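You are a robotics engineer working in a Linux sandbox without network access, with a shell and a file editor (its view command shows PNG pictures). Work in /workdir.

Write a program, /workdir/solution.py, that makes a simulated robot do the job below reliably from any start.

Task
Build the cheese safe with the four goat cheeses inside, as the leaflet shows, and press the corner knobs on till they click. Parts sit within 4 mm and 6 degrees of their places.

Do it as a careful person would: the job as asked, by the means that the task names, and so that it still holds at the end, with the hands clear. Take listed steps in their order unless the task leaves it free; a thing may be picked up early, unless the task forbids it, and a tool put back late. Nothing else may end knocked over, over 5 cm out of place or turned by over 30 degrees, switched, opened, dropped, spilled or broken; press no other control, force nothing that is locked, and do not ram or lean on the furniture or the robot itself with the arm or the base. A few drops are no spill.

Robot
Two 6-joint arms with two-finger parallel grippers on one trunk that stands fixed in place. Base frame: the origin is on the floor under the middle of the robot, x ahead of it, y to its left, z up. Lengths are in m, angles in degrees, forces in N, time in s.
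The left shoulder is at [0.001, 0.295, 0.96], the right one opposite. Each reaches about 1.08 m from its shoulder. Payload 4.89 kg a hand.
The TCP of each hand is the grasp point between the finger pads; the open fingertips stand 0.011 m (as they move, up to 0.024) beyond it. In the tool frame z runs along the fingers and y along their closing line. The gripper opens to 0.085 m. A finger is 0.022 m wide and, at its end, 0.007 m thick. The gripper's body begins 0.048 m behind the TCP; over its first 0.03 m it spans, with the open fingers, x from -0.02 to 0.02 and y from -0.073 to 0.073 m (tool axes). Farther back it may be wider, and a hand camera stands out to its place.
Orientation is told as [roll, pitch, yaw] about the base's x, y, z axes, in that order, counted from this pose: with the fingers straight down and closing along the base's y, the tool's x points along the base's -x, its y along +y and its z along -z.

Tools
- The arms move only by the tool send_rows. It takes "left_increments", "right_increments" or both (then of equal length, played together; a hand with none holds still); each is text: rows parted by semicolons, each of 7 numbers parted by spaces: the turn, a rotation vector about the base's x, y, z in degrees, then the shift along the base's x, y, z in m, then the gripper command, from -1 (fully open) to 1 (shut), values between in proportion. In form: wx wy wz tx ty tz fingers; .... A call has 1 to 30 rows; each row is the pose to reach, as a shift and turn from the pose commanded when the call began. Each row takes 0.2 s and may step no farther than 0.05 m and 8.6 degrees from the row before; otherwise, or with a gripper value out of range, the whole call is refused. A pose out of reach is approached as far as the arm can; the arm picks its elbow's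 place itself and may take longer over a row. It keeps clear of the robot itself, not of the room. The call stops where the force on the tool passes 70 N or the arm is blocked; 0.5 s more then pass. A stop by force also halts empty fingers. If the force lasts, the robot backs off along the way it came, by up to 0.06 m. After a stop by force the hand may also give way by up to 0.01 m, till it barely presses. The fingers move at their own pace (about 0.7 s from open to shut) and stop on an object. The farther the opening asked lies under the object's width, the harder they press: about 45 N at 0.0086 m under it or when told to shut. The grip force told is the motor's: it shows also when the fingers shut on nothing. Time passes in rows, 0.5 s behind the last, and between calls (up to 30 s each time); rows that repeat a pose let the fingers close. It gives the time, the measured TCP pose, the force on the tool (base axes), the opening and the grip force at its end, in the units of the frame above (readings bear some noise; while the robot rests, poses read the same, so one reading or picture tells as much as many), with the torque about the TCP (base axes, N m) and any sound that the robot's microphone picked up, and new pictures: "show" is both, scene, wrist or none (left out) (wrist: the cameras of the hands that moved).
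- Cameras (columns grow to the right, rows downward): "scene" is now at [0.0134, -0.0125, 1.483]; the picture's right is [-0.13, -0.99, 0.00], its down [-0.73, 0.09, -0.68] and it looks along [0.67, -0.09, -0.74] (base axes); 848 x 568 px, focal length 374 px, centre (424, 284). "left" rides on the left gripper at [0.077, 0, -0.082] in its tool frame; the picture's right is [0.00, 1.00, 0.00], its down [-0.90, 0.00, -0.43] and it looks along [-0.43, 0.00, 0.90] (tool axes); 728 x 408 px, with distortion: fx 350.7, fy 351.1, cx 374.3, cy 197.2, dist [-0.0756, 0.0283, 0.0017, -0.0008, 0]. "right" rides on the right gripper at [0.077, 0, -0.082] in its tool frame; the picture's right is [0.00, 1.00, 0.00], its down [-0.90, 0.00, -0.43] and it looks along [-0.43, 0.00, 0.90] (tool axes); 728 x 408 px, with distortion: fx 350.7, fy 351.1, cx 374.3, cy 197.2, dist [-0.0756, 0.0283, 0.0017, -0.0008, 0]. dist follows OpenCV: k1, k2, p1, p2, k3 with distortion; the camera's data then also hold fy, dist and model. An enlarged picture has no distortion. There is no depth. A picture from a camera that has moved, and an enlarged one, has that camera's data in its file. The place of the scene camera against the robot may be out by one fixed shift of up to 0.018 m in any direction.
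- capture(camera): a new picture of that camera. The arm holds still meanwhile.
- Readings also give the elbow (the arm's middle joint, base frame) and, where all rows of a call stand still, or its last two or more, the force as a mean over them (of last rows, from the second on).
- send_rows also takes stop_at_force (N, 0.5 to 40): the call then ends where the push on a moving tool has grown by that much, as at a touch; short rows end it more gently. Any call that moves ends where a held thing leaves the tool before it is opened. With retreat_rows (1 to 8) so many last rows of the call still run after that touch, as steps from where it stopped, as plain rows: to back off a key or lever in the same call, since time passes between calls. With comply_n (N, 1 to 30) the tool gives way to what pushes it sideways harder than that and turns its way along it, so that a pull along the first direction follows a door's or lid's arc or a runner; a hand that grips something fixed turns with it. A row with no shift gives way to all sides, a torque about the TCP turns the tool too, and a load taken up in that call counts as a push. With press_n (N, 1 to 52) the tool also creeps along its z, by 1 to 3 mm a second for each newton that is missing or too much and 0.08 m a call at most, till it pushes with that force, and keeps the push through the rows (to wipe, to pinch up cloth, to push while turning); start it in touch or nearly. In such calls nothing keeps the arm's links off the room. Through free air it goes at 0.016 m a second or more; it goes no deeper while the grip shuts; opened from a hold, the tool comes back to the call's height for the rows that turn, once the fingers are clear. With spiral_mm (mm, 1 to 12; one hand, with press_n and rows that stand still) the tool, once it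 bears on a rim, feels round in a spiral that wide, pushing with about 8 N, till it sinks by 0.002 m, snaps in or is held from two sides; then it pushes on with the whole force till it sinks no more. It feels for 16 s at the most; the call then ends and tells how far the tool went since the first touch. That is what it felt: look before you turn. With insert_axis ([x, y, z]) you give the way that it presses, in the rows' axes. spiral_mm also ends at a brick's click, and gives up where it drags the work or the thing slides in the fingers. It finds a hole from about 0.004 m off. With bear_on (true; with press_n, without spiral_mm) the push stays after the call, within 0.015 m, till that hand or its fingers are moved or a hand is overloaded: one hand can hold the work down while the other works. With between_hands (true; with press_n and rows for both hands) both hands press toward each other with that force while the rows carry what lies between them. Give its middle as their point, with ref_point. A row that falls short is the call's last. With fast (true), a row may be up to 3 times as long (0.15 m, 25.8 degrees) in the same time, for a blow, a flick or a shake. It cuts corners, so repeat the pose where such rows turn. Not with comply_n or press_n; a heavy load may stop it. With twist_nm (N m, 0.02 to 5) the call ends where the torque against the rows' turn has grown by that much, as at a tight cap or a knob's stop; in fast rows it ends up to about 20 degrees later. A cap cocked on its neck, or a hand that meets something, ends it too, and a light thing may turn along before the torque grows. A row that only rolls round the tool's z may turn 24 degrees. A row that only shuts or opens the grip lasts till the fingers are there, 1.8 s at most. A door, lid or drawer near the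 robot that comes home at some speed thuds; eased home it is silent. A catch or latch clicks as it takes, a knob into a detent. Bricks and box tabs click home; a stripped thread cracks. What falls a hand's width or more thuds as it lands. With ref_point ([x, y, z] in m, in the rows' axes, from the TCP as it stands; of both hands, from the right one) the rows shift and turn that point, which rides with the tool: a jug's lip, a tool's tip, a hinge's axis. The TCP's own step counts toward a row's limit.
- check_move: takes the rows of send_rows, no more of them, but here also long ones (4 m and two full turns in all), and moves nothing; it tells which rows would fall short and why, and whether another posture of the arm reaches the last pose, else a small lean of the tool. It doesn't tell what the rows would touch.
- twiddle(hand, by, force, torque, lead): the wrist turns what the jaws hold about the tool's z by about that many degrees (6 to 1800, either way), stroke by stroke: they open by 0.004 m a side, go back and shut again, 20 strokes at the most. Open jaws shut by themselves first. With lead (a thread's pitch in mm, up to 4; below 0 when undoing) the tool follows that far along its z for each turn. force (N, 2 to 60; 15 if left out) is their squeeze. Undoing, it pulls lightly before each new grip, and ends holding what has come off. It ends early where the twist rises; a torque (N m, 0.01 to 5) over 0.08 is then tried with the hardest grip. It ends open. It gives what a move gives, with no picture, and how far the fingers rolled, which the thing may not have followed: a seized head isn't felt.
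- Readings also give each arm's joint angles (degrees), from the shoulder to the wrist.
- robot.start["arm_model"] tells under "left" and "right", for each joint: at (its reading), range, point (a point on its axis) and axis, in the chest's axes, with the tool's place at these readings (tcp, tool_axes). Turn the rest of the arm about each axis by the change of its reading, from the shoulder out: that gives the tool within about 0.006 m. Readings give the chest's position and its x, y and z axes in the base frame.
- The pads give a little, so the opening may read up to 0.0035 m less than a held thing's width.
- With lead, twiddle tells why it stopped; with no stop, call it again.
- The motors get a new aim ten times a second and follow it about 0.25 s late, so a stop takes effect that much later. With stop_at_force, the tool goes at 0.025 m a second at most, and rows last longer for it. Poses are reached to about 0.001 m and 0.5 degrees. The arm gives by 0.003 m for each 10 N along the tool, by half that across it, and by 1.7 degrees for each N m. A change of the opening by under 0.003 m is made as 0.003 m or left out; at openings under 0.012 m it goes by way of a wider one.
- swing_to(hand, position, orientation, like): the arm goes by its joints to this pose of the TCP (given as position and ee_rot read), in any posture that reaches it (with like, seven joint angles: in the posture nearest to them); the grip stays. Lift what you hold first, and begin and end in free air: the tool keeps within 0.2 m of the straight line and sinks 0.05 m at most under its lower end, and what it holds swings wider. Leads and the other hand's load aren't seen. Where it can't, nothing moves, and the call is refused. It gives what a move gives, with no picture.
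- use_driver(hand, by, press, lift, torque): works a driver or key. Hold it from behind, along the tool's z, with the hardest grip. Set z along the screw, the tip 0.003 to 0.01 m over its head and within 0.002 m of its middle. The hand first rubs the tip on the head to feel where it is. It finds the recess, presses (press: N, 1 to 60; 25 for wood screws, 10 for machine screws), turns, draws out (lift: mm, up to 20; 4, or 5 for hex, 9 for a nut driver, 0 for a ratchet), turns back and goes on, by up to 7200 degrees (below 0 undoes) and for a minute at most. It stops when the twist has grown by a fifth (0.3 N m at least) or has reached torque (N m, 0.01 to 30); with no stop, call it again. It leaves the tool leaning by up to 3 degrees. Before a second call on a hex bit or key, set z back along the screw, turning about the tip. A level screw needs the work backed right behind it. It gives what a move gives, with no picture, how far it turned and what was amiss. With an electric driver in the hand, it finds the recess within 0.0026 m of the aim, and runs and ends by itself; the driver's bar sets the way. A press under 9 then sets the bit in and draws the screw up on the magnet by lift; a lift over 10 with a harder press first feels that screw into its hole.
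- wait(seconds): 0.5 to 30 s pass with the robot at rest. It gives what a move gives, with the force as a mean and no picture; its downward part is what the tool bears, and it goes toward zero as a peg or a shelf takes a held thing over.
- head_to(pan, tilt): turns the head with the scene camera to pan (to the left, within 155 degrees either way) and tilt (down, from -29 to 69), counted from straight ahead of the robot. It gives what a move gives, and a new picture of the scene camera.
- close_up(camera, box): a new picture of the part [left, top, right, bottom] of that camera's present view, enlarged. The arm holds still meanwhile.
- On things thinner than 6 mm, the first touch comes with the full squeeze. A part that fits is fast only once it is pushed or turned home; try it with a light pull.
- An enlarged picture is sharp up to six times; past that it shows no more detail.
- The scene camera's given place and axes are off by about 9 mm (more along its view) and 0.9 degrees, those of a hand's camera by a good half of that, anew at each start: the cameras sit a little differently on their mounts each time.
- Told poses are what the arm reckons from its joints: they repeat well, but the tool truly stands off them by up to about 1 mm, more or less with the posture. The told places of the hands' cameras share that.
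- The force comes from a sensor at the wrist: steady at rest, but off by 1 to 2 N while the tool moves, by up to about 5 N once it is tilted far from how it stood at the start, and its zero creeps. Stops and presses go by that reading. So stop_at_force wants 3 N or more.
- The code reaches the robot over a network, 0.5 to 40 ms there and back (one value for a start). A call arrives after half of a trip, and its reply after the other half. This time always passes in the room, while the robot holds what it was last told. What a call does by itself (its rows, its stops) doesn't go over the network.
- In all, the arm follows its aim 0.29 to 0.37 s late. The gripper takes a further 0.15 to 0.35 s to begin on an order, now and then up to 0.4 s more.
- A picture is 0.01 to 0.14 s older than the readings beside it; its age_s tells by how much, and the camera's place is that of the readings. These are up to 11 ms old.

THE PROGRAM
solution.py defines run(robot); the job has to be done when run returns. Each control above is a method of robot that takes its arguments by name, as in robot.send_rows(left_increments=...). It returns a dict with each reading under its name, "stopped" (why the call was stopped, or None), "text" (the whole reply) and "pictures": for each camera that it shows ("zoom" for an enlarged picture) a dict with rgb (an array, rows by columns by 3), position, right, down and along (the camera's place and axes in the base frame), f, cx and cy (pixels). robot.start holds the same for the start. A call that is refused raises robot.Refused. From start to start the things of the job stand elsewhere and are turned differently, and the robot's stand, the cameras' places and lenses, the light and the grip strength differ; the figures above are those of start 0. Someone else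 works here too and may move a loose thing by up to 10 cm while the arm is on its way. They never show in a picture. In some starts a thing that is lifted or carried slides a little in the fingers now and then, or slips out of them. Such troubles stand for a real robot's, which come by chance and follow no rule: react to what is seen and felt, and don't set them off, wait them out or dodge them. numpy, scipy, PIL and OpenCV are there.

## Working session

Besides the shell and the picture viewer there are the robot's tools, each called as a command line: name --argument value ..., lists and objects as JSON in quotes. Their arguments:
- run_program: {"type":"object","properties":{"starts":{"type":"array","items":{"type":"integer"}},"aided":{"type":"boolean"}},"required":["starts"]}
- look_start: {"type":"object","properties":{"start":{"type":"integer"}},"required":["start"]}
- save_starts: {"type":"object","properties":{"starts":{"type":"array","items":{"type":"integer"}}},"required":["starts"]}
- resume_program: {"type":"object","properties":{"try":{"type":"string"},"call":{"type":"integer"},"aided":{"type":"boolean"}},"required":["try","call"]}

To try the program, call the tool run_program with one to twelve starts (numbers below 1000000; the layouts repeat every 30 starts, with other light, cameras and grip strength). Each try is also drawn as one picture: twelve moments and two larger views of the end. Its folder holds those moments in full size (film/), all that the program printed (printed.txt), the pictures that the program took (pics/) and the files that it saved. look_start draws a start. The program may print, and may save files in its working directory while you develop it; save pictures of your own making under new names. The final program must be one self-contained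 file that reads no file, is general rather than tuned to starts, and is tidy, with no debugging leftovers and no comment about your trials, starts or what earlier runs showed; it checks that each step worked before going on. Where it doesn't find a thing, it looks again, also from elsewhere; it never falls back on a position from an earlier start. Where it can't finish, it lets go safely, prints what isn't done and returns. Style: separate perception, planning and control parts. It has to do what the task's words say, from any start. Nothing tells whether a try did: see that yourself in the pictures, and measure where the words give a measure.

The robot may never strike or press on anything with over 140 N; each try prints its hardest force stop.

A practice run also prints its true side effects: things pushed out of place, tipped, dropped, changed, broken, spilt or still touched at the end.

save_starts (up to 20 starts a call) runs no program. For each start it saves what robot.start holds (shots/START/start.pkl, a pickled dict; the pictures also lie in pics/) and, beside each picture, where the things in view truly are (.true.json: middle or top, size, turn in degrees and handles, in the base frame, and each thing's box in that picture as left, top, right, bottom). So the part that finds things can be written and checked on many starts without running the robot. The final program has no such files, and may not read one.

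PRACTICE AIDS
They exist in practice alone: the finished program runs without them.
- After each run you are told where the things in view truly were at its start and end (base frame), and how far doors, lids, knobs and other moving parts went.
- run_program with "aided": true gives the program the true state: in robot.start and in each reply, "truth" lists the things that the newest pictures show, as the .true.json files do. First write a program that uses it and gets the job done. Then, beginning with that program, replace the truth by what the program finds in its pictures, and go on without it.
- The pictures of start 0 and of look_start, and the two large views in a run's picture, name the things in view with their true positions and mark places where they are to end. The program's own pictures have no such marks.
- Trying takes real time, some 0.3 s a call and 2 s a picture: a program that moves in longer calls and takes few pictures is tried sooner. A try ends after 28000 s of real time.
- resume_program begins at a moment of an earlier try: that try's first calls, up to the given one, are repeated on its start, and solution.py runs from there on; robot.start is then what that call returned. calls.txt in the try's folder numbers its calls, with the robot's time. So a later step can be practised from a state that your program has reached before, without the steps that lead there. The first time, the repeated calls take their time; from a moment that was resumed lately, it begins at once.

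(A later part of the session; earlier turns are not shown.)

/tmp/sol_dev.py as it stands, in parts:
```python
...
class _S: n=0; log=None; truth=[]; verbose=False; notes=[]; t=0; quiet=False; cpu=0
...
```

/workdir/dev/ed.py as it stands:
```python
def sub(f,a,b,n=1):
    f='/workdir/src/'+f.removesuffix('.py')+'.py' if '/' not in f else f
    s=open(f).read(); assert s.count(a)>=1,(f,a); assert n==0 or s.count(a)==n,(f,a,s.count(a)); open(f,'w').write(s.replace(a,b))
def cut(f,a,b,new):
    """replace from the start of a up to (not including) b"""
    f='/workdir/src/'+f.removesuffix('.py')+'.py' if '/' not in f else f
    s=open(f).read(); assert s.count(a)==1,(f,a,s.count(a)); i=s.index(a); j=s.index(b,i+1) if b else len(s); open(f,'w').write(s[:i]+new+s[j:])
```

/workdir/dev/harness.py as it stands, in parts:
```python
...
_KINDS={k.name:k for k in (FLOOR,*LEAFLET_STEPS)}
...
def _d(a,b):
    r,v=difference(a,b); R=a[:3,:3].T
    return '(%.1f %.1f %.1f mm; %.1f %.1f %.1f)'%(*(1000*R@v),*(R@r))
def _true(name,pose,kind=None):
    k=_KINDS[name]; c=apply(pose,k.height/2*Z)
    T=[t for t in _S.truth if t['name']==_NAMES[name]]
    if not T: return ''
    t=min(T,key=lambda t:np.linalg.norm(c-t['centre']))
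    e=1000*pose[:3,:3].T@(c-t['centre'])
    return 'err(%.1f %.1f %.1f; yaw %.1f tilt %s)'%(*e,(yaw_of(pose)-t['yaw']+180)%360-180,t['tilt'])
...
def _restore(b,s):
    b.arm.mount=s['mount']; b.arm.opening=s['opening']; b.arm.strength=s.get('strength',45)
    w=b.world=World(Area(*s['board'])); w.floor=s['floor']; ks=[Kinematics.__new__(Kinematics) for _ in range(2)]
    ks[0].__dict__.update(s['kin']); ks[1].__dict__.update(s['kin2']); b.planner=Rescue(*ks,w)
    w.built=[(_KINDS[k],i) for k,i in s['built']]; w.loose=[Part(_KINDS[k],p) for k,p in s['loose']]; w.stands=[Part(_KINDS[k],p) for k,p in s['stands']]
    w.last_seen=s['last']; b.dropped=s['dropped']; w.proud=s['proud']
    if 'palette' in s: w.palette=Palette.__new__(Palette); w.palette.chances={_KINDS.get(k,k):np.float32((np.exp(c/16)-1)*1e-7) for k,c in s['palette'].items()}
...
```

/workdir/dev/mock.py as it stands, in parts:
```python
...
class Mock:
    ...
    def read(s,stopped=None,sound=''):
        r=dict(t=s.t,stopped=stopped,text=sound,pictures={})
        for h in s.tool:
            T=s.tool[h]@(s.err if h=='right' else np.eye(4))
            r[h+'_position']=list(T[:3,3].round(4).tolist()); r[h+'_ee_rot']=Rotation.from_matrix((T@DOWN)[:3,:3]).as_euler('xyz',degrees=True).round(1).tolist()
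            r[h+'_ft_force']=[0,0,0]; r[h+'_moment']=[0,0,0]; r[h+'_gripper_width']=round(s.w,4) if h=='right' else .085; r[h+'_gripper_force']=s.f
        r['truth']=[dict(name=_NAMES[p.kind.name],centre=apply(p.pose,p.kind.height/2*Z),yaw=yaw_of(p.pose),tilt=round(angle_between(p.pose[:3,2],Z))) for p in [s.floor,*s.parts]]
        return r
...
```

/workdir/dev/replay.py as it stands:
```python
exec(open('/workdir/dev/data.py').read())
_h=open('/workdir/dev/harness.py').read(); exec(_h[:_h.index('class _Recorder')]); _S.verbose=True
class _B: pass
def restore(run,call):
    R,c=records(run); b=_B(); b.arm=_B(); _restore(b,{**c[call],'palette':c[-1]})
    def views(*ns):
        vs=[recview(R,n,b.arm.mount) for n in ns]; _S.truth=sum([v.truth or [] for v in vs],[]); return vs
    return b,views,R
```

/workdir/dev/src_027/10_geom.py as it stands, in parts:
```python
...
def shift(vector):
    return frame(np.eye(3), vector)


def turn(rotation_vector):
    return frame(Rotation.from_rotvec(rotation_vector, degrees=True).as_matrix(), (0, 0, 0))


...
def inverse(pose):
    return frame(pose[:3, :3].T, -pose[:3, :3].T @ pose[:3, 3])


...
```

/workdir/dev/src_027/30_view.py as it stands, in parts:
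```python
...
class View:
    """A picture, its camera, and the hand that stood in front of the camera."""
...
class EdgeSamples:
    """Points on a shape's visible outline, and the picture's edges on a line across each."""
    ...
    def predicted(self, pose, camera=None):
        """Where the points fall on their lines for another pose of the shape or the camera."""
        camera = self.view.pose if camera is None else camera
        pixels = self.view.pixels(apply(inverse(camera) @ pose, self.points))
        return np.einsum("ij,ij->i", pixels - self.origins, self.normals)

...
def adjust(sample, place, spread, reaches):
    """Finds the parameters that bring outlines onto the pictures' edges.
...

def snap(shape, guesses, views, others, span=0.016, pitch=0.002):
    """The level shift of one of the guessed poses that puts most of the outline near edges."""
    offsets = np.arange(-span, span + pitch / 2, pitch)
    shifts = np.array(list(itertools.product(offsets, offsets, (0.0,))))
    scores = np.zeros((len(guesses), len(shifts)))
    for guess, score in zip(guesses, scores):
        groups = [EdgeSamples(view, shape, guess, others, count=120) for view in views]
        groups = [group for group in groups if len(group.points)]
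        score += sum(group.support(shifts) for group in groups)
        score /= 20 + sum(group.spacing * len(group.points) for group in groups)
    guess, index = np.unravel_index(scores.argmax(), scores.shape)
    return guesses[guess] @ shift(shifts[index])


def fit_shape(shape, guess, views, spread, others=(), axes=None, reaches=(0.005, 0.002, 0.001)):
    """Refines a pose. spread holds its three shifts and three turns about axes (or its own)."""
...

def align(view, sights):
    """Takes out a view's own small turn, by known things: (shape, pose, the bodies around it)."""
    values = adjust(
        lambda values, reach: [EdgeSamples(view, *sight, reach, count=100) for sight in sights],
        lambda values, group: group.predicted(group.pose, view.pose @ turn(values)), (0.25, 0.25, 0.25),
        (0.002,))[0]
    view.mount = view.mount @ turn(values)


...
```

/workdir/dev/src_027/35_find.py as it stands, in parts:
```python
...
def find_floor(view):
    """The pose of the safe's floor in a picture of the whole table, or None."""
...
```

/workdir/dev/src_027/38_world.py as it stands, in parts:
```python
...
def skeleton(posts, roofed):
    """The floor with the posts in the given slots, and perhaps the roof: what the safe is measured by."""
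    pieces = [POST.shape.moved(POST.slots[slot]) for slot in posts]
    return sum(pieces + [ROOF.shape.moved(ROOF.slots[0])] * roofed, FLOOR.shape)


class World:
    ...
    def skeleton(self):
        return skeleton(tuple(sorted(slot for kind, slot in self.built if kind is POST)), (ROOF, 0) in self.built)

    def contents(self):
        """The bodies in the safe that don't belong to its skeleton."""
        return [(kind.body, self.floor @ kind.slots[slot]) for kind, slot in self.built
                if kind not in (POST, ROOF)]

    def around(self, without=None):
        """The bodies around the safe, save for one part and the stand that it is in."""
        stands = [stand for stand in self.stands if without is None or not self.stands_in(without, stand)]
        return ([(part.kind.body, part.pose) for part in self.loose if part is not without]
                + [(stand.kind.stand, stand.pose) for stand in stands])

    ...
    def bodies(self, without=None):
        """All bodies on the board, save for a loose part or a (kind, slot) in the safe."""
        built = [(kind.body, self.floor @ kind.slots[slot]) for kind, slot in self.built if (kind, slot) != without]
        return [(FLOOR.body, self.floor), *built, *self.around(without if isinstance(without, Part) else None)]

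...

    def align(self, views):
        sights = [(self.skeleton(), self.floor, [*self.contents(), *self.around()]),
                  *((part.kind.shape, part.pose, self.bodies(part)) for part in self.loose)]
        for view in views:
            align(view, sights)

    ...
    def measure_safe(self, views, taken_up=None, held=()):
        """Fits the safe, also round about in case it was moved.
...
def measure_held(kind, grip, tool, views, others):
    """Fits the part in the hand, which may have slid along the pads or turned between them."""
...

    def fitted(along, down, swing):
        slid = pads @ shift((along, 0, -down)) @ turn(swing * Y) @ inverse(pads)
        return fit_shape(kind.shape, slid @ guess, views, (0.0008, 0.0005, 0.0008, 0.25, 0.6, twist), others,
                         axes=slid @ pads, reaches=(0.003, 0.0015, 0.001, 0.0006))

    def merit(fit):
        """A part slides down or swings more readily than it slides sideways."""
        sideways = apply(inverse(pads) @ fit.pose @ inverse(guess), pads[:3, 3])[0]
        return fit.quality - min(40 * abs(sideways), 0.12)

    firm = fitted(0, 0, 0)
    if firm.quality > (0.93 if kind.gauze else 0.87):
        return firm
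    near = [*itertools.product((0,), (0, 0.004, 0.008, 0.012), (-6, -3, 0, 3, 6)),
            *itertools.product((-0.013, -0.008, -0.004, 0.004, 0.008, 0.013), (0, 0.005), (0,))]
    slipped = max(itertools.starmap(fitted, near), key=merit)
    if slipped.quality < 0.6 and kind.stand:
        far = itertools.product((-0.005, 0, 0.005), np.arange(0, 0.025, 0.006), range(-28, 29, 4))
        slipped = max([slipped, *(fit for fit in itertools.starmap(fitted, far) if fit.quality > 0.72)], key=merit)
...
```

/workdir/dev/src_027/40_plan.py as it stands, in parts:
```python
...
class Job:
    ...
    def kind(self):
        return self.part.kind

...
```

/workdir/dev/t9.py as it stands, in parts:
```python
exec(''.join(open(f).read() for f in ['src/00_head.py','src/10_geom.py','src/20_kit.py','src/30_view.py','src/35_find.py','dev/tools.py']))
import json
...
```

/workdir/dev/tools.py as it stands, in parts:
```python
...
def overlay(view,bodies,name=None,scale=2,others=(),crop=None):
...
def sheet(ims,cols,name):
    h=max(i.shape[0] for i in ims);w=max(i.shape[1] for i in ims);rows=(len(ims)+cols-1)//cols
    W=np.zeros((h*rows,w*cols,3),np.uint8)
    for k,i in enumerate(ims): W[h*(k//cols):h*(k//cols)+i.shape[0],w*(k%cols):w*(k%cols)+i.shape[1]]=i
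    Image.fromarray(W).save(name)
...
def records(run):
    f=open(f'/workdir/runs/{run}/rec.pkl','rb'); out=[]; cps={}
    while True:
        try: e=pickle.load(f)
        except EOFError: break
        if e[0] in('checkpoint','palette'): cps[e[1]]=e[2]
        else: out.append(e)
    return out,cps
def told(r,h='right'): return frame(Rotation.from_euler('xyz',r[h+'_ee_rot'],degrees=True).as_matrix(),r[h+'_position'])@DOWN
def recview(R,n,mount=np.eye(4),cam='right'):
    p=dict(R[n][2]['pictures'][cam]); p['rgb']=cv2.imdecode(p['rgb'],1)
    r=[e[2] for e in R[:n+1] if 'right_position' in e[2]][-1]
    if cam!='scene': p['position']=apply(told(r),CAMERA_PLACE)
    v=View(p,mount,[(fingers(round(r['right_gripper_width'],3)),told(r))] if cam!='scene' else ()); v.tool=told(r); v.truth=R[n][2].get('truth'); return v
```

```bash
cd /workdir && grep ZOOM runs/029_start427/log.txt | head -2 | cut -c1-700; grep -n "def bodies" -A16 src/40_plan.py; grep -n "def records" -A22 dev/lib.py; grep -n "def recview" -A10 dev/lib.py; grep -n "def overlay" -A22 dev/lib.py; grep -n "def sheet" -A12 dev/lib.py
```

```text
ZOOM 72 post 1 [397.3094 147.571 ] [554.8917 301.8629] (568, 848, 3) {'position': array([ 0.0121, -0.015 ,  1.4822]), 'right': array([-0.1519, -0.9884,  0.0001]), 'down': array([-0.7329,  0.1126, -0.671 ]), 'along': array([ 0.6632, -0.1019, -0.7415]), 'f': 1554.2, 'cx': 234.1, 'cy': 505.3, 'age_s': 0.034}
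ZOOM 75 post 1 [396.9626 146.347 ] [553.3311 302.0046] (568, 848, 3) {'position': array([ 0.0124, -0.0151,  1.4822]), 'right': array([-0.1518, -0.9884,  0.    ]), 'down': array([-0.733 ,  0.1126, -0.6708]), 'along': array([ 0.663 , -0.1019, -0.7416]), 'f': 1534.3, 'cx': 240.1, 'cy': 502.5, 'age_s': 0.039}
110:    def bodies(self, tool, opening):
111-        """The hand and the arm, for the other arm to keep clear of."""
112-        links = zip(self.solve(tool)[2][1:], self.RADII[1:])
113-        return [(hand(opening), tool), *((ball(radius), shift(link)) for link, radius in links)]
114-
115-    def coordinates(self, tool):
116-        """Position, lean (a level rotation vector) and spin; straight lines in these suit the wrist."""
117-        upward = -tool[:3, 2]
118-        lean = unit(np.cross(Z, upward)) * angle_between(Z, upward)
119-        spin = yaw_of(turn(-lean) @ tool @ DOWN)
120-        spin += 360 * np.round((self.solve(tool)[1] - spin) / 360)
121-        return np.array([*tool[:3, 3], *lean[:2], spin])
122-
123-    @staticmethod
124-    def poses(coordinates):
125-        poses = np.tile(np.eye(4), (len(coordinates), 1, 1))
126-        poses[:, :3, :3] = (Rotation.from_rotvec(coordinates[:, 3:] * (1, 1, 0), degrees=True)
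```

```bash
cd /workdir && cat dev/lib.py | head -90; ls dev/*.py; cat dev/build.py
```

```text
import glob as _g
exec(''.join(open(f).read() for f in sorted(_g.glob('/workdir/src/*.py'))+['/workdir/dev/tools.py']))
import json
NAMES={'rack':'drying rack','cheese':'goat cheese','post':'grooved post','gauze panel':'gauze panel','front panel':'front panel','roof':'safe roof','knob':'corner knob','floor':'cheese safe floor'}
def tpose(t): return shift([*t['centre'][:2],0.742])@turn(t['yaw']*Z)
LAYOUT={RACK:[(-.3,.105,0)],CHEESE:[(u,-.105,0) for u in(.15,.23,.31,.39)],POST:[(u,v,0) for u in(.145,.2) for v in(-.035,.025)],PANEL:[(u,-.061,90) for u in(-.418,-.362,-.306)],FRONT:[(-.25,-.061,90)],ROOF:[(.34,.05,0)],KNOB:[(u,v,0) for u in(-.14,-.195) for v in(-.107,-.047)]}
def true_world(F):
    w=World(Area(F,(-.55,.55),(-.146,.184)))
    for k,L in LAYOUT.items():
        for u,v,a in L:
            p=F@shift([u,v,0])@turn(a*Z); w.loose.append(Part(k,p))
            if k.stand: w.stands.append(Part(k,p))
    return w
dev/a1.py
dev/a2.py
dev/a3.py
dev/a4.py
dev/a5.py
dev/a6.py
dev/a7.py
dev/b1.py
dev/b2.py
dev/b3.py
dev/b4.py
dev/b5.py
dev/b6.py
dev/base.py
dev/build.py
dev/c1.py
dev/c10.py
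dev/c11.py
dev/c12.py
dev/c13.py
dev/c2.py
dev/c3.py
dev/c4.py
dev/c5.py
dev/c6.py
dev/c7.py
dev/c8.py
dev/c9.py
dev/chain.py
dev/cover.py
dev/data.py
dev/draw.py
dev/drops.py
dev/e1.py
dev/e2.py
dev/e3.py
dev/e4.py
dev/e5.py
dev/ed.py
dev/events.py
dev/f1.py
dev/f2.py
dev/f3.py
dev/facing.py
dev/fall.py
dev/final_027.py
dev/finalpics.py
dev/harness.py
dev/heldset.py
dev/kin.py
dev/lib.py
dev/lib0.py
dev/lint.py
dev/mock.py
dev/mont.py
dev/p1.py
dev/p2.py
dev/patch_survey.py
dev/replay.py
dev/rig.py
dev/s1.py
dev/summ.py
dev/t1.py
dev/t10.py
dev/t11.py
dev/t12.py
dev/t13.py
dev/t14.py
dev/t15.py
dev/t2.py
dev/t3.py
dev/t4.py
dev/t5.py
dev/t6.py
dev/t7.py
dev/t8.py
dev/t9.py
dev/tools.py
dev/tough.py
dev/x_hand.py
dev/x_pinch.py
dev/x_scoop.py
"""python dev/build.py final | dev [--resume TRY CALL] [--patch file]"""
import glob,sys,re,pickle,base64,zlib
src=''.join(open(f).read().strip('\n')+('\n\n' if '00_' in f else '\n\n\n') for f in sorted(glob.glob('/workdir/src/*.py'))).rstrip('\n')+'\n'
a=sys.argv[1:]
if a[0]=='final':
    src=''.join(l for l in src.splitlines(True) if not re.match(r'\s*note\(',l))
else:
    res=''
    if '--resume' in a:
        i=a.index('--resume'); f=open(f'/workdir/runs/{a[i+1]}/rec.pkl','rb'); st=pal=None
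        while True:
            try: e=pickle.load(f)
            except EOFError: break
            if e[0]=='checkpoint' and e[1]==int(a[i+2]): st=e[2]
            if e[0]=='palette': pal=e[2]
        st['palette']=pal
        res=base64.b64encode(zlib.compress(pickle.dumps(st))).decode(); assert st
    src+=open('/workdir/dev/harness.py').read()+f'\n_RESUME={res!r}\n'
    if '--patch' in a: src+=open(a[a.index('--patch')+1]).read()
compile(src,'solution.py','exec'); open('/workdir/solution.py','w').write(src); print(len(src.splitlines()),'lines')
```

```bash
cd /workdir && cat dev/tools.py | cut -c1-260
```

```text
import pickle,glob,sys,time,os
from PIL import Image
np.set_printoptions(precision=4,suppress=True,linewidth=200)
def loadpic(p): return pickle.load(open(p,'rb'))
def overlay(view,bodies,name=None,scale=2,others=(),crop=None):
    im=cv2.resize(view.rgb.astype(np.uint8),None,fx=scale,fy=scale,interpolation=cv2.INTER_CUBIC)
    for sh,T in bodies:
        e=EdgeSamples(view,sh,T,others,0.001,count=600)
        if not len(e.points): continue
        m,t=e.match(np.zeros(len(e.points)),max(1,0.0004/e.pixel))
        for o,mm,tt in zip(e.origins,m,t):
            c=(0,255,0) if tt>0.12 and abs(mm)<max(1,0.0004/e.pixel) else (255,0,255)
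            cv2.circle(im,tuple(np.round(((o+0.5)*scale-0.5)*16).astype(int)),12,c,-1,cv2.LINE_AA,4)
    if crop: im=im[crop[1]*scale:crop[3]*scale,crop[0]*scale:crop[2]*scale]
    if name: Image.fromarray(im).save(name)
    return im
def sheet(ims,cols,name):
    h=max(i.shape[0] for i in ims);w=max(i.shape[1] for i in ims);rows=(len(ims)+cols-1)//cols
    W=np.zeros((h*rows,w*cols,3),np.uint8)
    for k,i in enumerate(ims): W[h*(k//cols):h*(k//cols)+i.shape[0],w*(k%cols):w*(k%cols)+i.shape[1]]=i
    Image.fromarray(W).save(name)
def backproject(view,px,z):
    xy=(np.array(px,float)-view.middle)/view.focal
    if view.distortion is not None:
        xy=cv2.undistortPoints(xy.reshape(-1,1,2),np.eye(3),np.array(view.distortion)).reshape(xy.shape)
    d=np.concatenate([xy,np.ones(xy.shape[:-1]+(1,))],-1)@view.pose[:3,:3].T
    o=view.pose[:3,3]
    return o+d*((z-o[2])/d[...,2:])
def rectify(view,T,xr,yr,res):
    xs=np.arange(*xr,res);ys=np.arange(*yr,res)[::-1]
    P=np.dstack([*np.meshgrid(xs,ys),np.zeros((len(ys),len(xs)))])
    return cv2.remap(view.rgb,view.project(apply(T,P)).astype(np.float32),None,cv2.INTER_CUBIC).clip(0,255).astype(np.uint8)
def escore(sh,T,views,others=(),wmm=0.25):
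    tot=[]
    for v in views:
        e=EdgeSamples(v,sh,T,others,0.001,count=600)
        if len(e.points)<5: continue
        m,t=e.match(np.zeros(len(e.points)),max(0.6,wmm*1e-3/e.pixel)); tot.append(t.mean())
    return np.mean(tot)
def tune(fn,par,items,spread,steps=(0.0006,0.0003,0.00015),keys=None,others=()):
    """items: list of (pose, views)"""
    par=dict(par); items=[list(i) for i in items]
    for st in steps:
        for rep in range(2):
            sh=fn(**par)
            for it in items: it[0]=fit_shape(sh,it[0],it[1],spread,others,reaches=(0.002,0.001)).pose
            for k in keys or par:
                c=[par[k]+d*st for d in(-2,-1,0,1,2)]
                sc=[]
                for x in c:
                    try: s=fn(**{**par,k:x}); sc.append(np.mean([escore(s,T,V,others,max(0.2,st*700)) for T,V in items]))
                    except Exception as ex: sc.append(0)
                par[k]=c[int(np.argmax(sc))]
    return {k:round(float(v),5) for k,v in par.items()},[i[0] for i in items]
NOTES=[]
def note(*a): NOTES.append(a)
def records(run):
    f=open(f'/workdir/runs/{run}/rec.pkl','rb'); out=[]; cps={}
    while True:
        try: e=pickle.load(f)
        except EOFError: break
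        if e[0] in('checkpoint','palette'): cps[e[1]]=e[2]
        else: out.append(e)
    return out,cps
def told(r,h='right'): return frame(Rotation.from_euler('xyz',r[h+'_ee_rot'],degrees=True).as_matrix(),r[h+'_position'])@DOWN
def recview(R,n,mount=np.eye(4),cam='right'):
    p=dict(R[n][2]['pictures'][cam]); p['rgb']=cv2.imdecode(p['rgb'],1)
    r=[e[2] for e in R[:n+1] if 'right_position' in e[2]][-1]
    if cam!='scene': p['position']=apply(told(r),CAMERA_PLACE)
    v=View(p,mount,[(fingers(round(r['right_gripper_width'],3)),told(r))] if cam!='scene' else ()); v.tool=told(r); v.truth=R[n][2].get('truth'); return v
```

```bash
cd /workdir && cat > dev/sv1.py <<'EOF'
exec(open('/workdir/dev/replay.py').read())
def align6(view, sights, spread, reaches):
    mount=view.mount
    def mounted(values): return mount@shift(values[:3])@turn(values[3:])
    def sample(values,reach):
        view.mount=mounted(values)
        return [EdgeSamples(view,*s,reach,count=200) for s in sights]
    values,m,s=adjust(sample,lambda v,g:g.predicted(g.pose,view.told@mounted(v)),spread,reaches)
    view.mount=mounted(values); return m.sum()/max(s.sum(),1),s.sum()
def sights_of(w,extra=(),without=None):
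    return [(w.skeleton(),w.floor,[*w.contents(),*w.around(without),*extra]),*((p.kind.shape,p.pose,[*w.bodies(p),*extra]) for p in w.loose if p is not without)]
def zoomview(R,n,mount,hand=()):
    p=dict(R[n][2]['pictures']['zoom']); p['rgb']=cv2.imdecode(p['rgb'],1); return View(p,mount,hand)
def head_of(R,c):
    first=min(k for k in c if k>0); b=_B(); b.arm=_B(); _restore(b,c[first]); w=b.world
    n=[i for i,e in enumerate(R) if e[0]=='capture' and e[1]['camera']=='scene'][0]
    head=recview(R,n,cam='scene'); fl=find_floor(head)
    head.mount=inverse(head.told)@shift((w.floor-fl)[:3,3])@head.told
    m0=head.mount.copy()
    q=align6(head,sights_of(w),(.01,.01,.01,.7,.7,.7),(0.012,0.006,0.003))
    return head,m0,q,w
if __name__=='__main__':
  ims=[]
  for s in (427,401,411,413,338):
    R,c=records(f'029_start{s}'); t=time.time()
    head,m0,q,w=head_of(R,c)
    print(s,'m0',_d(np.eye(4),m0),'->',_d(np.eye(4),head.mount),'q %.2f/%.0f'%q,'%.1fs'%(time.time()-t))
    ims.append(overlay(head,[(x[0],x[1]) for x in sights_of(w)],scale=2,crop=(150,120,750,400)))
    for n in sorted(k for k in c if k>1000):
        st=c[n]; b=_B(); b.arm=_B(); _restore(b,st); w=b.world; kind=_KINDS[st['kind']]
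        wv=recview(R,n-1001,st['mount']); tool=wv.tool
        part=[p for p in w.loose if p.kind is kind and np.allclose(p.pose,st['part'])]; part=part[0] if part else None
        held=tool@inverse(st['grip'])
        z=zoomview(R,n-1000,head.mount,b.planner.kinematics.bodies(tool,kind.hold.width))
        t=time.time()
        safe=w.measure_safe([wv],part,[(kind.body,held)])
        q=align6(z,[(w.skeleton(),safe.pose,[*w.contents(),*w.around(part),(kind.body,held)])],(.002,.002,.002,.15,.15,.15),(0.004,0.002,0.001))
        f=fit_shape(kind.shape,held,[z],(.002,.002,.002,1,1,1),w.bodies(part),reaches=(.003,.0015,.001))
        f0=fit_shape(kind.shape,held,[z],(1e-5,)*3+(0,0,0),w.bodies(part),reaches=(.001,))
        print('  ',n,kind.name[:5],'align',_d(head.mount,z.mount),'q %.2f/%.0f'%q,'| held as is %.2f'%f0.quality,'fit %.2f/%.0f'%(f.quality,f.length),_d(held,f.pose),'%.1fs'%(time.time()-t))
  sheet(ims,2,'/tmp/a.png')
EOF
export OMP_NUM_THREADS=1 OPENBLAS_NUM_THREADS=1; python dev/sv1.py
```

```text
427 m0 (-1.8 14.2 -8.2 mm; 0.0 0.0 0.0) -> (-6.3 9.1 -1.6 mm; -0.2 0.2 0.5) q 0.89/4788 0.8s
   1072 post align (-0.5 0.4 -0.5 mm; 0.0 -0.0 -0.0) q 0.86/1868 | held as is 0.30 fit 0.82/744 (-3.1 -0.3 -1.1 mm; -0.4 2.0 -0.2) 0.1s
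   1075 post align (-0.2 0.2 -0.3 mm; -0.0 -0.0 -0.0) q 0.84/1671 | held as is 0.79 fit 0.91/771 (0.6 -0.2 0.3 mm; 0.7 -0.3 -0.3) 0.1s
   1078 post align (-0.4 0.3 -0.3 mm; 0.0 -0.0 -0.0) q 0.87/1855 | held as is 0.62 fit 0.85/749 (1.1 -0.2 0.4 mm; 0.6 -0.5 -0.2) 0.1s
   1088 post align (-0.0 0.1 -0.3 mm; 0.0 0.0 -0.0) q 0.82/2390 | held as is 0.72 fit 0.93/595 (0.6 -0.2 -0.3 mm; -0.4 0.3 -0.2) 0.1s
   1099 post align (0.4 0.4 -0.1 mm; -0.0 0.0 0.0) q 0.88/1652 | held as is 0.93 fit 0.96/825 (-0.1 -0.3 -0.1 mm; -0.0 -0.7 0.3) 0.1s
   1109 post align (0.4 0.4 -0.3 mm; 0.0 0.0 0.0) q 0.89/3110 | held as is 0.96 fit 0.98/653 (0.1 0.3 -0.2 mm; -0.2 -0.3 -0.1) 0.1s
   1119 gauze align (-0.3 0.3 -0.1 mm; 0.0 0.0 -0.0) q 0.87/3628 | held as is 0.83 fit 0.90/1407 (0.2 0.3 0.2 mm; -0.1 -0.4 0.5) 0.1s
   1129 gauze align (-0.0 0.1 0.2 mm; 0.0 0.0 -0.0) q 0.84/3052 | held as is 0.55 fit 0.93/1670 (-0.0 -0.5 0.9 mm; -0.3 -0.4 0.4) 0.1s
   1139 gauze align (0.0 -0.0 0.0 mm; 0.0 0.0 -0.0) q 0.81/2083 | held as is 0.87 fit 0.97/1102 (-0.7 -0.3 0.6 mm; -0.2 0.1 -0.1) 0.1s
   1149 front align (0.0 0.0 0.1 mm; 0.0 0.0 -0.0) q 0.84/2696 | held as is 0.88 fit 0.91/1272 (0.4 0.4 0.2 mm; 0.1 -0.2 0.1) 0.1s
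401 m0 (7.8 -4.0 1.9 mm; 0.0 0.0 0.0) -> (7.8 -0.7 10.9 mm; 0.2 0.1 -0.0) q 0.91/4239 0.6s
   1072 post align (-0.6 0.3 -0.2 mm; 0.0 -0.0 0.0) q 0.79/1666 | held as is 0.69 fit 0.89/612 (0.2 -0.0 -0.2 mm; 0.3 -0.5 -0.1) 0.1s
   1082 post align (-0.0 -0.6 0.9 mm; 0.0 -0.0 -0.1) q 0.82/2461 | held as is 0.81 fit 0.95/495 (0.4 0.4 -0.0 mm; 0.2 0.4 -0.0) 0.1s
   1093 post align (0.1 0.1 0.3 mm; 0.0 0.0 -0.0) q 0.76/1740 | held as is 0.70 fit 0.98/759 (-0.4 0.7 -0.5 mm; 0.2 -0.0 0.2) 0.1s
   1103 post align (0.2 -0.1 -0.3 mm; 0.0 -0.0 -0.0) q 0.92/2473 | held as is 0.96 fit 0.98/632 (0.1 0.3 -0.4 mm; -0.2 -0.2 -0.0) 0.1s
   1113 gauze align (-0.2 -0.0 0.5 mm; -0.0 -0.0 -0.0) q 0.87/3477 | held as is 0.86 fit 0.92/1361 (-0.2 0.2 0.8 mm; -0.1 -0.2 0.6) 0.1s
   1123 gauze align (-0.2 -0.0 0.4 mm; 0.0 0.0 -0.0) q 0.83/2929 | held as is 0.64 fit 0.93/1613 (-0.2 -0.1 1.1 mm; -0.2 -0.3 0.4) 0.1s
   1133 gauze align (0.0 -0.0 0.1 mm; 0.0 -0.0 -0.0) q 0.82/1818 | held as is 0.92 fit 0.98/1071 (0.3 0.3 0.4 mm; 0.2 0.1 -0.1) 0.1s
   1143 front align (-0.3 -0.1 0.2 mm; 0.0 -0.0 -0.0) q 0.79/2390 | held as is 0.89 fit 0.89/1227 (0.2 0.2 0.5 mm; 0.1 0.1 0.0) 0.1s
411 m0 (-21.9 11.4 13.6 mm; 0.0 0.0 0.0) -> (-7.6 4.3 19.9 mm; -0.4 -0.7 -0.5) q 0.88/4115 0.6s
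   1072 post align (-0.1 0.4 -1.2 mm; 0.0 0.0 0.0) q 0.74/1891 | held as is 0.66 fit 0.92/594 (0.4 -0.6 -0.4 mm; -0.5 0.3 -0.3) 0.1s
   1082 post align (0.6 0.3 -0.4 mm; 0.0 -0.0 0.0) q 0.80/1716 | held as is 0.93 fit 0.97/825 (-0.3 -0.1 0.1 mm; 0.1 -0.7 -0.1) 0.1s
   1092 post align (0.4 -0.2 -0.4 mm; -0.0 -0.0 -0.0) q 0.87/2618 | held as is 0.75 fit 0.98/724 (-0.1 0.4 0.1 mm; -0.4 0.0 0.1) 0.1s
   1102 post align (0.5 0.3 -0.4 mm; -0.0 -0.0 -0.1) q 0.87/3771 | held as is 0.92 fit 0.95/831 (0.3 -0.0 -0.2 mm; 0.6 0.1 0.2) 0.1s
   1112 gauze align (0.3 0.1 -0.1 mm; 0.0 -0.0 -0.0) q 0.83/3118 | held as is 0.86 fit 0.93/1628 (0.1 -0.2 0.2 mm; -0.4 -0.0 0.3) 0.1s
   1122 gauze align (0.2 0.1 -0.3 mm; 0.0 -0.0 -0.0) q 0.85/3007 | held as is 0.83 fit 0.92/1373 (0.4 0.1 0.6 mm; -0.3 -0.1 0.5) 0.1s
   1132 gauze align (0.5 -0.2 -0.4 mm; 0.0 0.0 -0.0) q 0.79/2278 | held as is 0.88 fit 0.99/1088 (0.4 0.5 0.5 mm; 0.2 -0.1 -0.2) 0.1s
   1142 front align (0.3 -0.1 0.1 mm; 0.0 0.0 -0.0) q 0.79/2482 | held as is 0.78 fit 0.92/1261 (0.2 0.8 0.5 mm; 0.2 -0.2 -0.0) 0.1s
413 m0 (15.6 -7.3 -1.3 mm; 0.0 0.0 0.0) -> (7.3 -1.8 11.6 mm; 0.5 0.4 0.8) q 0.89/4685 0.6s
   1072 post align (0.2 0.4 -1.0 mm; -0.0 0.0 -0.0) q 0.83/1536 | held as is 0.23 fit 0.93/820 (-1.1 -0.5 -0.1 mm; 0.9 0.2 -0.3) 0.1s
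   1082 post align (0.2 0.5 -0.5 mm; -0.0 0.0 -0.0) q 0.80/2378 | held as is 0.72 fit 0.93/558 (0.2 0.1 -0.5 mm; -0.2 0.8 -0.2) 0.1s
   1093 post align (0.3 0.5 -0.4 mm; 0.0 0.0 0.0) q 0.88/1446 | held as is 0.97 fit 0.98/822 (-0.3 -0.1 -0.2 mm; 0.2 -0.3 0.1) 0.1s
   1103 post align (0.5 -0.0 -0.2 mm; -0.0 0.0 -0.1) q 0.95/2189 | held as is 0.78 fit 0.97/781 (0.6 0.2 -0.4 mm; -0.6 -0.7 -0.0) 0.1s
   1113 gauze align (0.1 0.2 0.3 mm; 0.0 0.0 -0.0) q 0.89/3652 | held as is 0.72 fit 0.91/1395 (-0.3 0.0 0.7 mm; -0.2 -0.4 0.5) 0.1s
   1123 gauze align (0.2 0.0 0.1 mm; 0.0 0.0 -0.0) q 0.88/2389 | held as is 0.85 fit 0.98/1111 (-0.7 -0.2 0.7 mm; -0.1 -0.1 -0.1) 0.1s
   1133 gauze align (0.1 -0.0 0.5 mm; 0.0 0.0 -0.0) q 0.88/3126 | held as is 0.50 fit 0.95/1662 (-0.3 -0.1 1.4 mm; -0.1 -0.1 0.3) 0.1s
   1143 front align (0.2 -0.1 0.4 mm; 0.0 0.0 -0.0) q 0.87/2652 | held as is 0.78 fit 0.91/1282 (0.7 0.3 1.0 mm; 0.2 -0.2 0.0) 0.1s
338 m0 (0.7 2.9 -21.0 mm; 0.0 0.0 0.0) -> (-2.2 5.0 -3.3 mm; 0.3 0.2 0.3) q 0.90/3706 0.6s
   1074 post align (0.0 0.6 -0.9 mm; 0.0 -0.0 0.1) q 0.81/1949 | held as is 0.75 fit 0.92/542 (0.1 0.2 -0.1 mm; -0.2 1.0 -0.4) 0.1s
   1085 post align (0.1 0.4 0.0 mm; 0.0 0.0 0.0) q 0.78/1546 | held as is 0.73 fit 0.98/723 (-0.4 0.9 -0.6 mm; 0.3 0.0 0.1) 0.1s
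   1095 post align (0.1 -0.0 0.1 mm; -0.0 0.0 -0.0) q 0.89/2163 | held as is 0.79 fit 0.98/702 (-0.1 0.4 -0.0 mm; 0.0 -0.5 0.2) 0.1s
   1105 post align (-0.2 0.2 0.2 mm; 0.0 -0.0 0.0) q 0.86/3815 | held as is 0.95 fit 0.98/600 (0.2 0.1 -0.5 mm; 0.3 -0.4 -0.1) 0.1s
   1115 gauze align (0.2 0.1 0.9 mm; 0.0 0.0 -0.0) q 0.84/2994 | held as is 0.79 fit 0.96/1535 (-0.1 -0.1 0.8 mm; -0.3 -0.1 0.5) 0.1s
   1125 gauze align (-0.2 0.2 0.3 mm; -0.0 0.0 0.0) q 0.82/2869 | held as is 0.86 fit 0.93/1299 (0.2 0.5 0.2 mm; -0.2 -0.1 0.7) 0.1s
   1153 gauze align (0.3 0.2 0.1 mm; -0.0 0.0 0.0) q 0.75/1850 | held as is 0.99 fit 0.99/1049 (-0.1 0.0 -0.2 mm; 0.1 0.0 -0.1) 0.1s
   1165 front align (0.1 0.1 0.5 mm; -0.0 0.0 0.0) q 0.83/2428 | held as is 0.94 fit 0.94/1208 (0.2 -0.0 0.2 mm; 0.0 0.0 0.1) 0.1s
```

```bash
cd /workdir && cat > /tmp/e.py <<'EOF'
exec(open('/workdir/dev/ed.py').read())
sub('30_view.py','''def snap(shape, guesses, views, others, span=0.016, pitch=0.002):
    """The level shift of one of the guessed poses that puts most of the outline near edges."""
    offsets = np.arange(-span, span + pitch / 2, pitch)
    shifts = np.array(list(itertools.product(offsets, offsets, (0.0,))))
''','''def snap(shape, guesses, views, others, plane=(X, Y), span=0.016, pitch=0.002):
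    """The shift of one of the guessed poses, in a plane of its own, that puts most of the outline near edges."""
    offsets = np.arange(-span, span + pitch / 2, pitch)
    shifts = np.array(list(itertools.product(offsets, offsets))) @ plane
''')
sub('30_view.py','''def align(view, sights):
    """Takes out a view's own small turn, by known things: (shape, pose, the bodies around it)."""
    values = adjust(
        lambda values, reach: [EdgeSamples(view, *sight, reach, count=100) for sight in sights],
        lambda values, group: group.predicted(group.pose, view.pose @ turn(values)), (0.25, 0.25, 0.25),
        (0.002,))[0]
    view.mount = view.mount @ turn(values)
''','''def align(view, sights, spread=(0, 0, 0, 0.25, 0.25, 0.25), reaches=(0.002,)):
    """Takes out a view's own small shift and turn, by known things: (shape, pose, the bodies around it)."""
    mount = view.mount

    def mounted(values):
        return mount @ shift(values[:3]) @ turn(values[3:])

    def sample(values, reach):
        view.mount = mounted(values)
        return [EdgeSamples(view, *sight, reach, count=100) for sight in sights]

    view.mount = mounted(adjust(
        sample, lambda values, group: group.predicted(group.pose, view.told @ mounted(values)), spread, reaches)[0])
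''')
EOF
cat dev/ed.py; python /tmp/e.py; grep -n "^X\b\|^X," src/10_geom.py
```

```text
def sub(f,a,b,n=1):
    f='/workdir/src/'+f.removesuffix('.py')+'.py' if '/' not in f else f
    s=open(f).read(); assert s.count(a)>=1,(f,a); assert n==0 or s.count(a)==n,(f,a,s.count(a)); open(f,'w').write(s.replace(a,b))
def cut(f,a,b,new):
    """replace from the start of a up to (not including) b"""
    f='/workdir/src/'+f.removesuffix('.py')+'.py' if '/' not in f else f
    s=open(f).read(); assert s.count(a)==1,(f,a,s.count(a)); i=s.index(a); j=s.index(b,i+1) if b else len(s); open(f,'w').write(s[:i]+new+s[j:])
5:X, Y, Z = np.eye(3)
```

```bash
cd /workdir && cat > /tmp/e.py <<'EOF'
exec(open('/workdir/dev/ed.py').read())
sub('38_world.py','''    def align(self, views):
        sights''','''    def align(self, views, *how):
        sights''')
sub('38_world.py','''            align(view, sights)
''','''            align(view, sights, *how)
''')
cut('38_world.py','''    def fitted(along, down, swing):''','''    def merit(fit):''','''    def slid(along, down, swing):
        return pads @ shift((along, 0, -down)) @ turn(swing * Y) @ inverse(pads) @ guess

    def fitted(pose):
        return fit_shape(kind.shape, pose, views, (0.0008, 0.0005, 0.0008, 0.25, 0.6, twist), others,
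                         axes=pose @ inverse(guess) @ pads, reaches=(0.003, 0.0015, 0.001, 0.0006))

''')
cut('38_world.py','''    firm = fitted(0, 0, 0)''',None,'''    firm = fitted(guess)
    if firm.quality > (0.93 if kind.gauze else 0.87):
        return firm
    near = [*itertools.product((0,), (0, 0.004, 0.008, 0.012), (-6, -3, 0, 3, 6)),
            *itertools.product((-0.013, -0.008, -0.004, 0.004, 0.008, 0.013), (0, 0.005), (0,))]
    poses = list(itertools.starmap(slid, near))
    if len(views) > 1:
        plane = (inverse(guess) @ pads)[:3, (0, 2)].T
        poses.append(snap(kind.shape, [slid(0, 0.008, swing) for swing in np.arange(-60, 61, 1.5)], views[1:], others, plane))
    slipped = max(map(fitted, poses), key=merit)
    return slipped if merit(slipped) > merit(firm) + 0.06 else firm
''')
EOF
python /tmp/e.py; cat > dev/sv2.py <<'EOF'
_src=open('/workdir/dev/sv1.py').read(); exec(_src[:_src.index("if __name__")])
_S.verbose=False
def cases(starts=(427,401,411,413,338),scale=1):
  for s in starts:
    R,c=records(f'029_start{s}')
    first=min(k for k in c if k>0); b=_B(); b.arm=_B(); _restore(b,c[first]); w=b.world
    head=recview(R,2,cam='scene'); fl=find_floor(head)
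    head.mount=inverse(head.told)@shift((w.floor-fl)[:3,3])@head.told
    w.align([head],(.01,.01,.01,.7,.7,.7),(0.012,0.006,0.003))
    for n in sorted(k for k in c if k>1000):
        st=c[n]; b=_B(); b.arm=_B(); _restore(b,st); w=b.world; kind=_KINDS[st['kind']]
        wv=recview(R,n-1001,st['mount']); tool=wv.tool
        part=[p for p in w.loose if p.kind is kind and np.allclose(p.pose,st['part'])]; part=part[0] if part else None
        p=dict(R[n-1000][2]['pictures']['zoom']); p['rgb']=cv2.imdecode(p['rgb'],1)
        if scale!=1:
            p['rgb']=cv2.resize(p['rgb'],None,fx=scale,fy=scale,interpolation=cv2.INTER_AREA)
            for k in('f','cx','cy'): p[k]=p[k]*scale
        z=View(p,head.mount,b.planner.kinematics.bodies(tool,kind.hold.width))
        safe=w.measure_safe([wv],part,[(kind.body,tool@inverse(st['grip']))])
        w.align([z])
        _S.truth=wv.truth or []
        yield s,n,kind,st['grip'],tool,wv,z,w,part,safe
if __name__=='__main__':
  for s,n,kind,grip,tool,wv,z,w,part,safe in cases(scale=float(sys.argv[1])):
    t=time.time(); held=tool@inverse(grip)
    f=measure_held(kind,grip,tool,[wv,z],w.bodies(part))
    print(s,n,kind.name[:5],'q %.2f'%f.quality,(f.matched/f.shown).round(2),f.shown.round(),_d(held,f.pose),'wrist',_true(kind.name,held)[3:].split(';')[0],'joint',_true(kind.name,f.pose)[3:].split(';')[0],'%.1fs'%(time.time()-t))
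EOF
export OMP_NUM_THREADS=1 OPENBLAS_NUM_THREADS=1; python dev/sv2.py 0.7
```

```text
427 1072 post q 0.87 [0.88 0.86] [576. 528.] (-3.4 -0.2 -2.7 mm; -0.1 1.8 -0.1) wrist (1.4 0.8 3.9 joint (0.3 0.8 1.1 1.4s
427 1075 post q 0.86 [0.82 0.89] [579. 540.] (-0.2 -0.1 0.4 mm; -0.0 -0.1 0.0) wrist (0.9 0.1 -0.6 joint (0.6 0.0 -0.1 1.4s
427 1078 post q 0.85 [0.87 0.84] [570. 528.] (-0.1 -0.0 0.3 mm; -0.0 -0.1 0.1) wrist (1.1 -0.4 -0.7 joint (0.9 -0.4 -0.4 1.5s
427 1088 post q 0.90 [0.89 0.93] [607. 426.] (-0.2 -0.0 -0.2 mm; -0.0 0.2 -0.1) wrist (0.9 0.1 -0.0 joint (0.9 0.1 -0.2 0.0s
427 1099 post q 0.92 [0.89 0.95] [549. 576.] (-0.0 -0.1 -0.1 mm; -0.1 0.0 -0.0) wrist (0.3 -0.2 0.2 joint (0.4 -0.3 0.2 0.0s
427 1109 post q 0.90 [0.86 0.96] [604. 474.] (-0.1 -0.4 0.2 mm; -0.0 0.0 0.0) wrist (0.5 -0.1 1.6 joint (0.5 -0.4 1.8 0.0s
427 1119 gauze q 0.82 [0.86 0.79] [1206.  978.] (-0.1 -0.0 0.1 mm; -0.0 -0.2 0.0) wrist (0.2 0.2 0.7 joint (-0.1 0.2 0.9 1.4s
427 1129 gauze q 0.88 [0.85 0.9 ] [1233. 1174.] (-0.2 -0.1 0.8 mm; -0.0 -0.0 0.0) wrist (0.6 -0.1 0.5 joint (0.5 -0.1 1.3 1.5s
427 1139 gauze q 0.89 [0.85 0.95] [1223.  774.] (-0.2 -0.0 0.3 mm; -0.0 0.0 -0.0) wrist (-0.1 -0.1 0.3 joint (-0.3 -0.1 0.6 1.4s
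427 1149 front q 0.87 [0.86 0.88] [1349.  891.] (-0.1 0.1 0.3 mm; 0.0 0.0 0.1) wrist (0.0 5.2 0.6 joint (-0.1 5.3 0.9 1.5s
401 1072 post q 0.81 [0.78 0.84] [549. 423.] (-0.9 0.0 0.5 mm; 0.0 0.1 0.1) wrist (-0.0 -0.8 -0.1 joint (-0.7 -0.8 0.5 1.3s
401 1082 post q 0.81 [0.74 0.91] [520. 354.] (0.0 -0.7 0.4 mm; -0.1 -0.0 0.0) wrist (1.0 -0.2 0.5 joint (1.1 -0.7 0.9 1.3s
401 1093 post q 0.94 [0.9  0.98] [465. 522.] (-0.3 0.2 -0.2 mm; -0.0 0.1 0.0) wrist (-1.0 1.5 0.5 joint (-1.2 1.7 0.3 0.0s
401 1103 post q 0.90 [0.83 0.99] [575. 447.] (0.0 0.1 -0.4 mm; -0.2 -0.0 -0.1) wrist (1.3 1.5 1.3 joint (1.3 1.9 0.9 0.0s
401 1113 gauze q 0.88 [0.94 0.83] [727. 945.] (-0.7 -0.1 0.6 mm; -0.1 0.2 -0.0) wrist (-1.1 -0.8 -0.1 joint (-1.6 -0.8 0.6 1.3s
401 1123 gauze q 0.94 [0.95 0.93] [ 727. 1124.] (-0.4 -0.1 0.9 mm; -0.1 0.0 0.0) wrist (-0.9 -1.2 0.7 joint (-1.3 -1.3 1.6 0.0s
401 1133 gauze q 0.95 [0.95 0.96] [733. 747.] (-0.1 0.1 0.3 mm; 0.1 0.0 -0.0) wrist (1.2 -0.9 0.8 joint (1.1 -0.8 1.0 0.0s
401 1143 front q 0.92 [0.96 0.89] [794. 864.] (0.3 0.0 -0.0 mm; 0.0 0.1 0.0) wrist (1.1 4.0 -0.0 joint (1.6 4.0 -0.0 1.5s
411 1072 post q 0.85 [0.79 0.94] [534. 417.] (0.1 -0.1 -0.4 mm; -0.1 0.1 -0.1) wrist (0.7 0.4 -0.5 joint (1.0 0.4 -0.9 1.3s
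411 1082 post q 0.87 [0.77 0.96] [539. 579.] (-0.4 0.2 0.1 mm; 0.1 0.1 -0.0) wrist (1.5 0.5 -0.5 joint (1.3 0.7 -0.4 1.3s
411 1092 post q 0.88 [0.81 0.99] [825. 516.] (0.5 0.3 0.5 mm; 0.1 0.2 0.1) wrist (-0.2 -0.8 -0.1 joint (0.6 -0.7 0.3 0.0s
411 1102 post q 0.88 [0.83 0.93] [627. 588.] (0.1 -0.1 0.1 mm; 0.0 -0.0 -0.1) wrist (-0.6 1.3 0.7 joint (-0.6 1.2 0.8 0.0s
411 1112 gauze q 0.93 [0.93 0.91] [1253. 1137.] (0.2 -0.0 -0.1 mm; -0.0 -0.0 0.0) wrist (-0.3 0.7 -0.1 joint (-0.2 0.7 -0.2 1.6s
411 1122 gauze q 0.92 [0.97 0.84] [1245.  960.] (0.1 -0.0 0.1 mm; -0.0 0.3 0.0) wrist (-0.2 1.1 -0.8 joint (0.1 1.1 -0.7 1.4s
411 1132 gauze q 0.96 [0.95 0.98] [926. 762.] (-0.5 0.1 0.3 mm; 0.0 0.1 0.0) wrist (-0.4 -0.4 0.4 joint (-0.7 -0.4 0.7 0.0s
411 1142 front q 0.89 [0.87 0.9 ] [901. 882.] (-0.5 0.8 0.3 mm; 0.4 0.0 0.0) wrist (0.1 4.3 -0.0 joint (-0.4 4.7 0.3 1.7s
413 1072 post q 0.83 [0.8  0.86] [586. 594.] (-0.4 -0.6 0.2 mm; -0.2 0.2 0.2) wrist (0.6 1.4 -0.4 joint (0.4 1.0 -0.2 1.4s
413 1082 post q 0.83 [0.8  0.89] [675. 411.] (-0.0 0.0 0.0 mm; -0.0 0.0 -0.1) wrist (-0.3 -0.3 0.2 joint (-0.2 -0.3 0.2 1.4s
413 1093 post q 0.91 [0.87 0.98] [932. 570.] (0.3 -0.1 0.1 mm; -0.0 -0.1 0.1) wrist (-0.2 0.3 0.3 joint (-0.0 0.2 0.4 0.0s
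413 1103 post q 0.88 [0.82 0.94] [586. 537.] (-0.0 -0.0 -0.0 mm; -0.0 0.0 -0.0) wrist (0.4 0.3 0.4 joint (0.4 0.3 0.4 0.0s
413 1113 gauze q 0.87 [0.96 0.81] [721. 981.] (-0.3 -0.2 0.5 mm; -0.1 -0.1 0.1) wrist (0.1 0.3 0.8 joint (-0.4 0.1 1.3 1.4s
413 1123 gauze q 0.97 [0.96 0.98] [706. 780.] (-0.1 -0.1 0.4 mm; -0.0 0.0 -0.0) wrist (0.6 -0.5 0.9 joint (0.5 -0.5 1.3 0.0s
413 1133 gauze q 0.94 [0.98 0.91] [ 727. 1157.] (-0.1 -0.2 0.8 mm; -0.0 0.1 0.1) wrist (-0.2 0.4 0.2 joint (-0.2 0.2 1.1 0.0s
413 1143 front q 0.89 [0.93 0.85] [818. 903.] (0.0 0.2 0.5 mm; 0.1 0.0 0.0) wrist (0.0 5.4 -0.5 joint (0.0 5.5 0.0 1.5s
338 1074 post q 0.85 [0.83 0.87] [726. 381.] (0.3 -0.1 -0.1 mm; -0.1 -0.1 0.1) wrist (-0.1 -0.4 0.1 joint (0.1 -0.5 0.0 1.5s
338 1085 post q 0.90 [0.82 0.98] [486. 510.] (0.1 0.4 -0.4 mm; 0.0 -0.1 0.1) wrist (0.3 0.2 1.1 joint (0.3 0.6 0.7 0.0s
338 1095 post q 0.90 [0.83 0.97] [546. 495.] (-0.1 0.1 0.0 mm; 0.1 0.0 -0.1) wrist (1.5 -0.1 0.1 joint (1.4 -0.0 0.2 0.0s
338 1105 post q 0.90 [0.86 0.96] [664. 417.] (-0.7 0.0 0.4 mm; 0.0 0.1 -0.1) wrist (-0.2 0.3 0.9 joint (-0.8 0.3 1.3 0.0s
338 1115 gauze q 0.91 [0.9  0.92] [ 825. 1068.] (-0.2 -0.1 1.0 mm; -0.1 -0.0 0.1) wrist (-0.4 -0.3 0.2 joint (-0.6 -0.3 1.3 1.6s
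338 1125 gauze q 0.87 [0.92 0.83] [816. 906.] (-0.2 -0.1 0.3 mm; -0.0 0.0 0.0) wrist (-0.7 -0.2 0.5 joint (-0.8 -0.2 0.8 1.4s
338 1153 gauze q 0.92 [0.87 0.98] [828. 732.] (-0.1 0.0 0.0 mm; 0.0 0.0 -0.0) wrist (-0.3 -0.7 0.8 joint (-0.3 -0.7 0.8 1.4s
338 1165 front q 0.88 [0.88 0.89] [918. 834.] (-0.0 0.1 0.2 mm; 0.1 0.3 0.0) wrist (0.4 4.7 0.1 joint (0.7 4.8 0.3 1.5s
```

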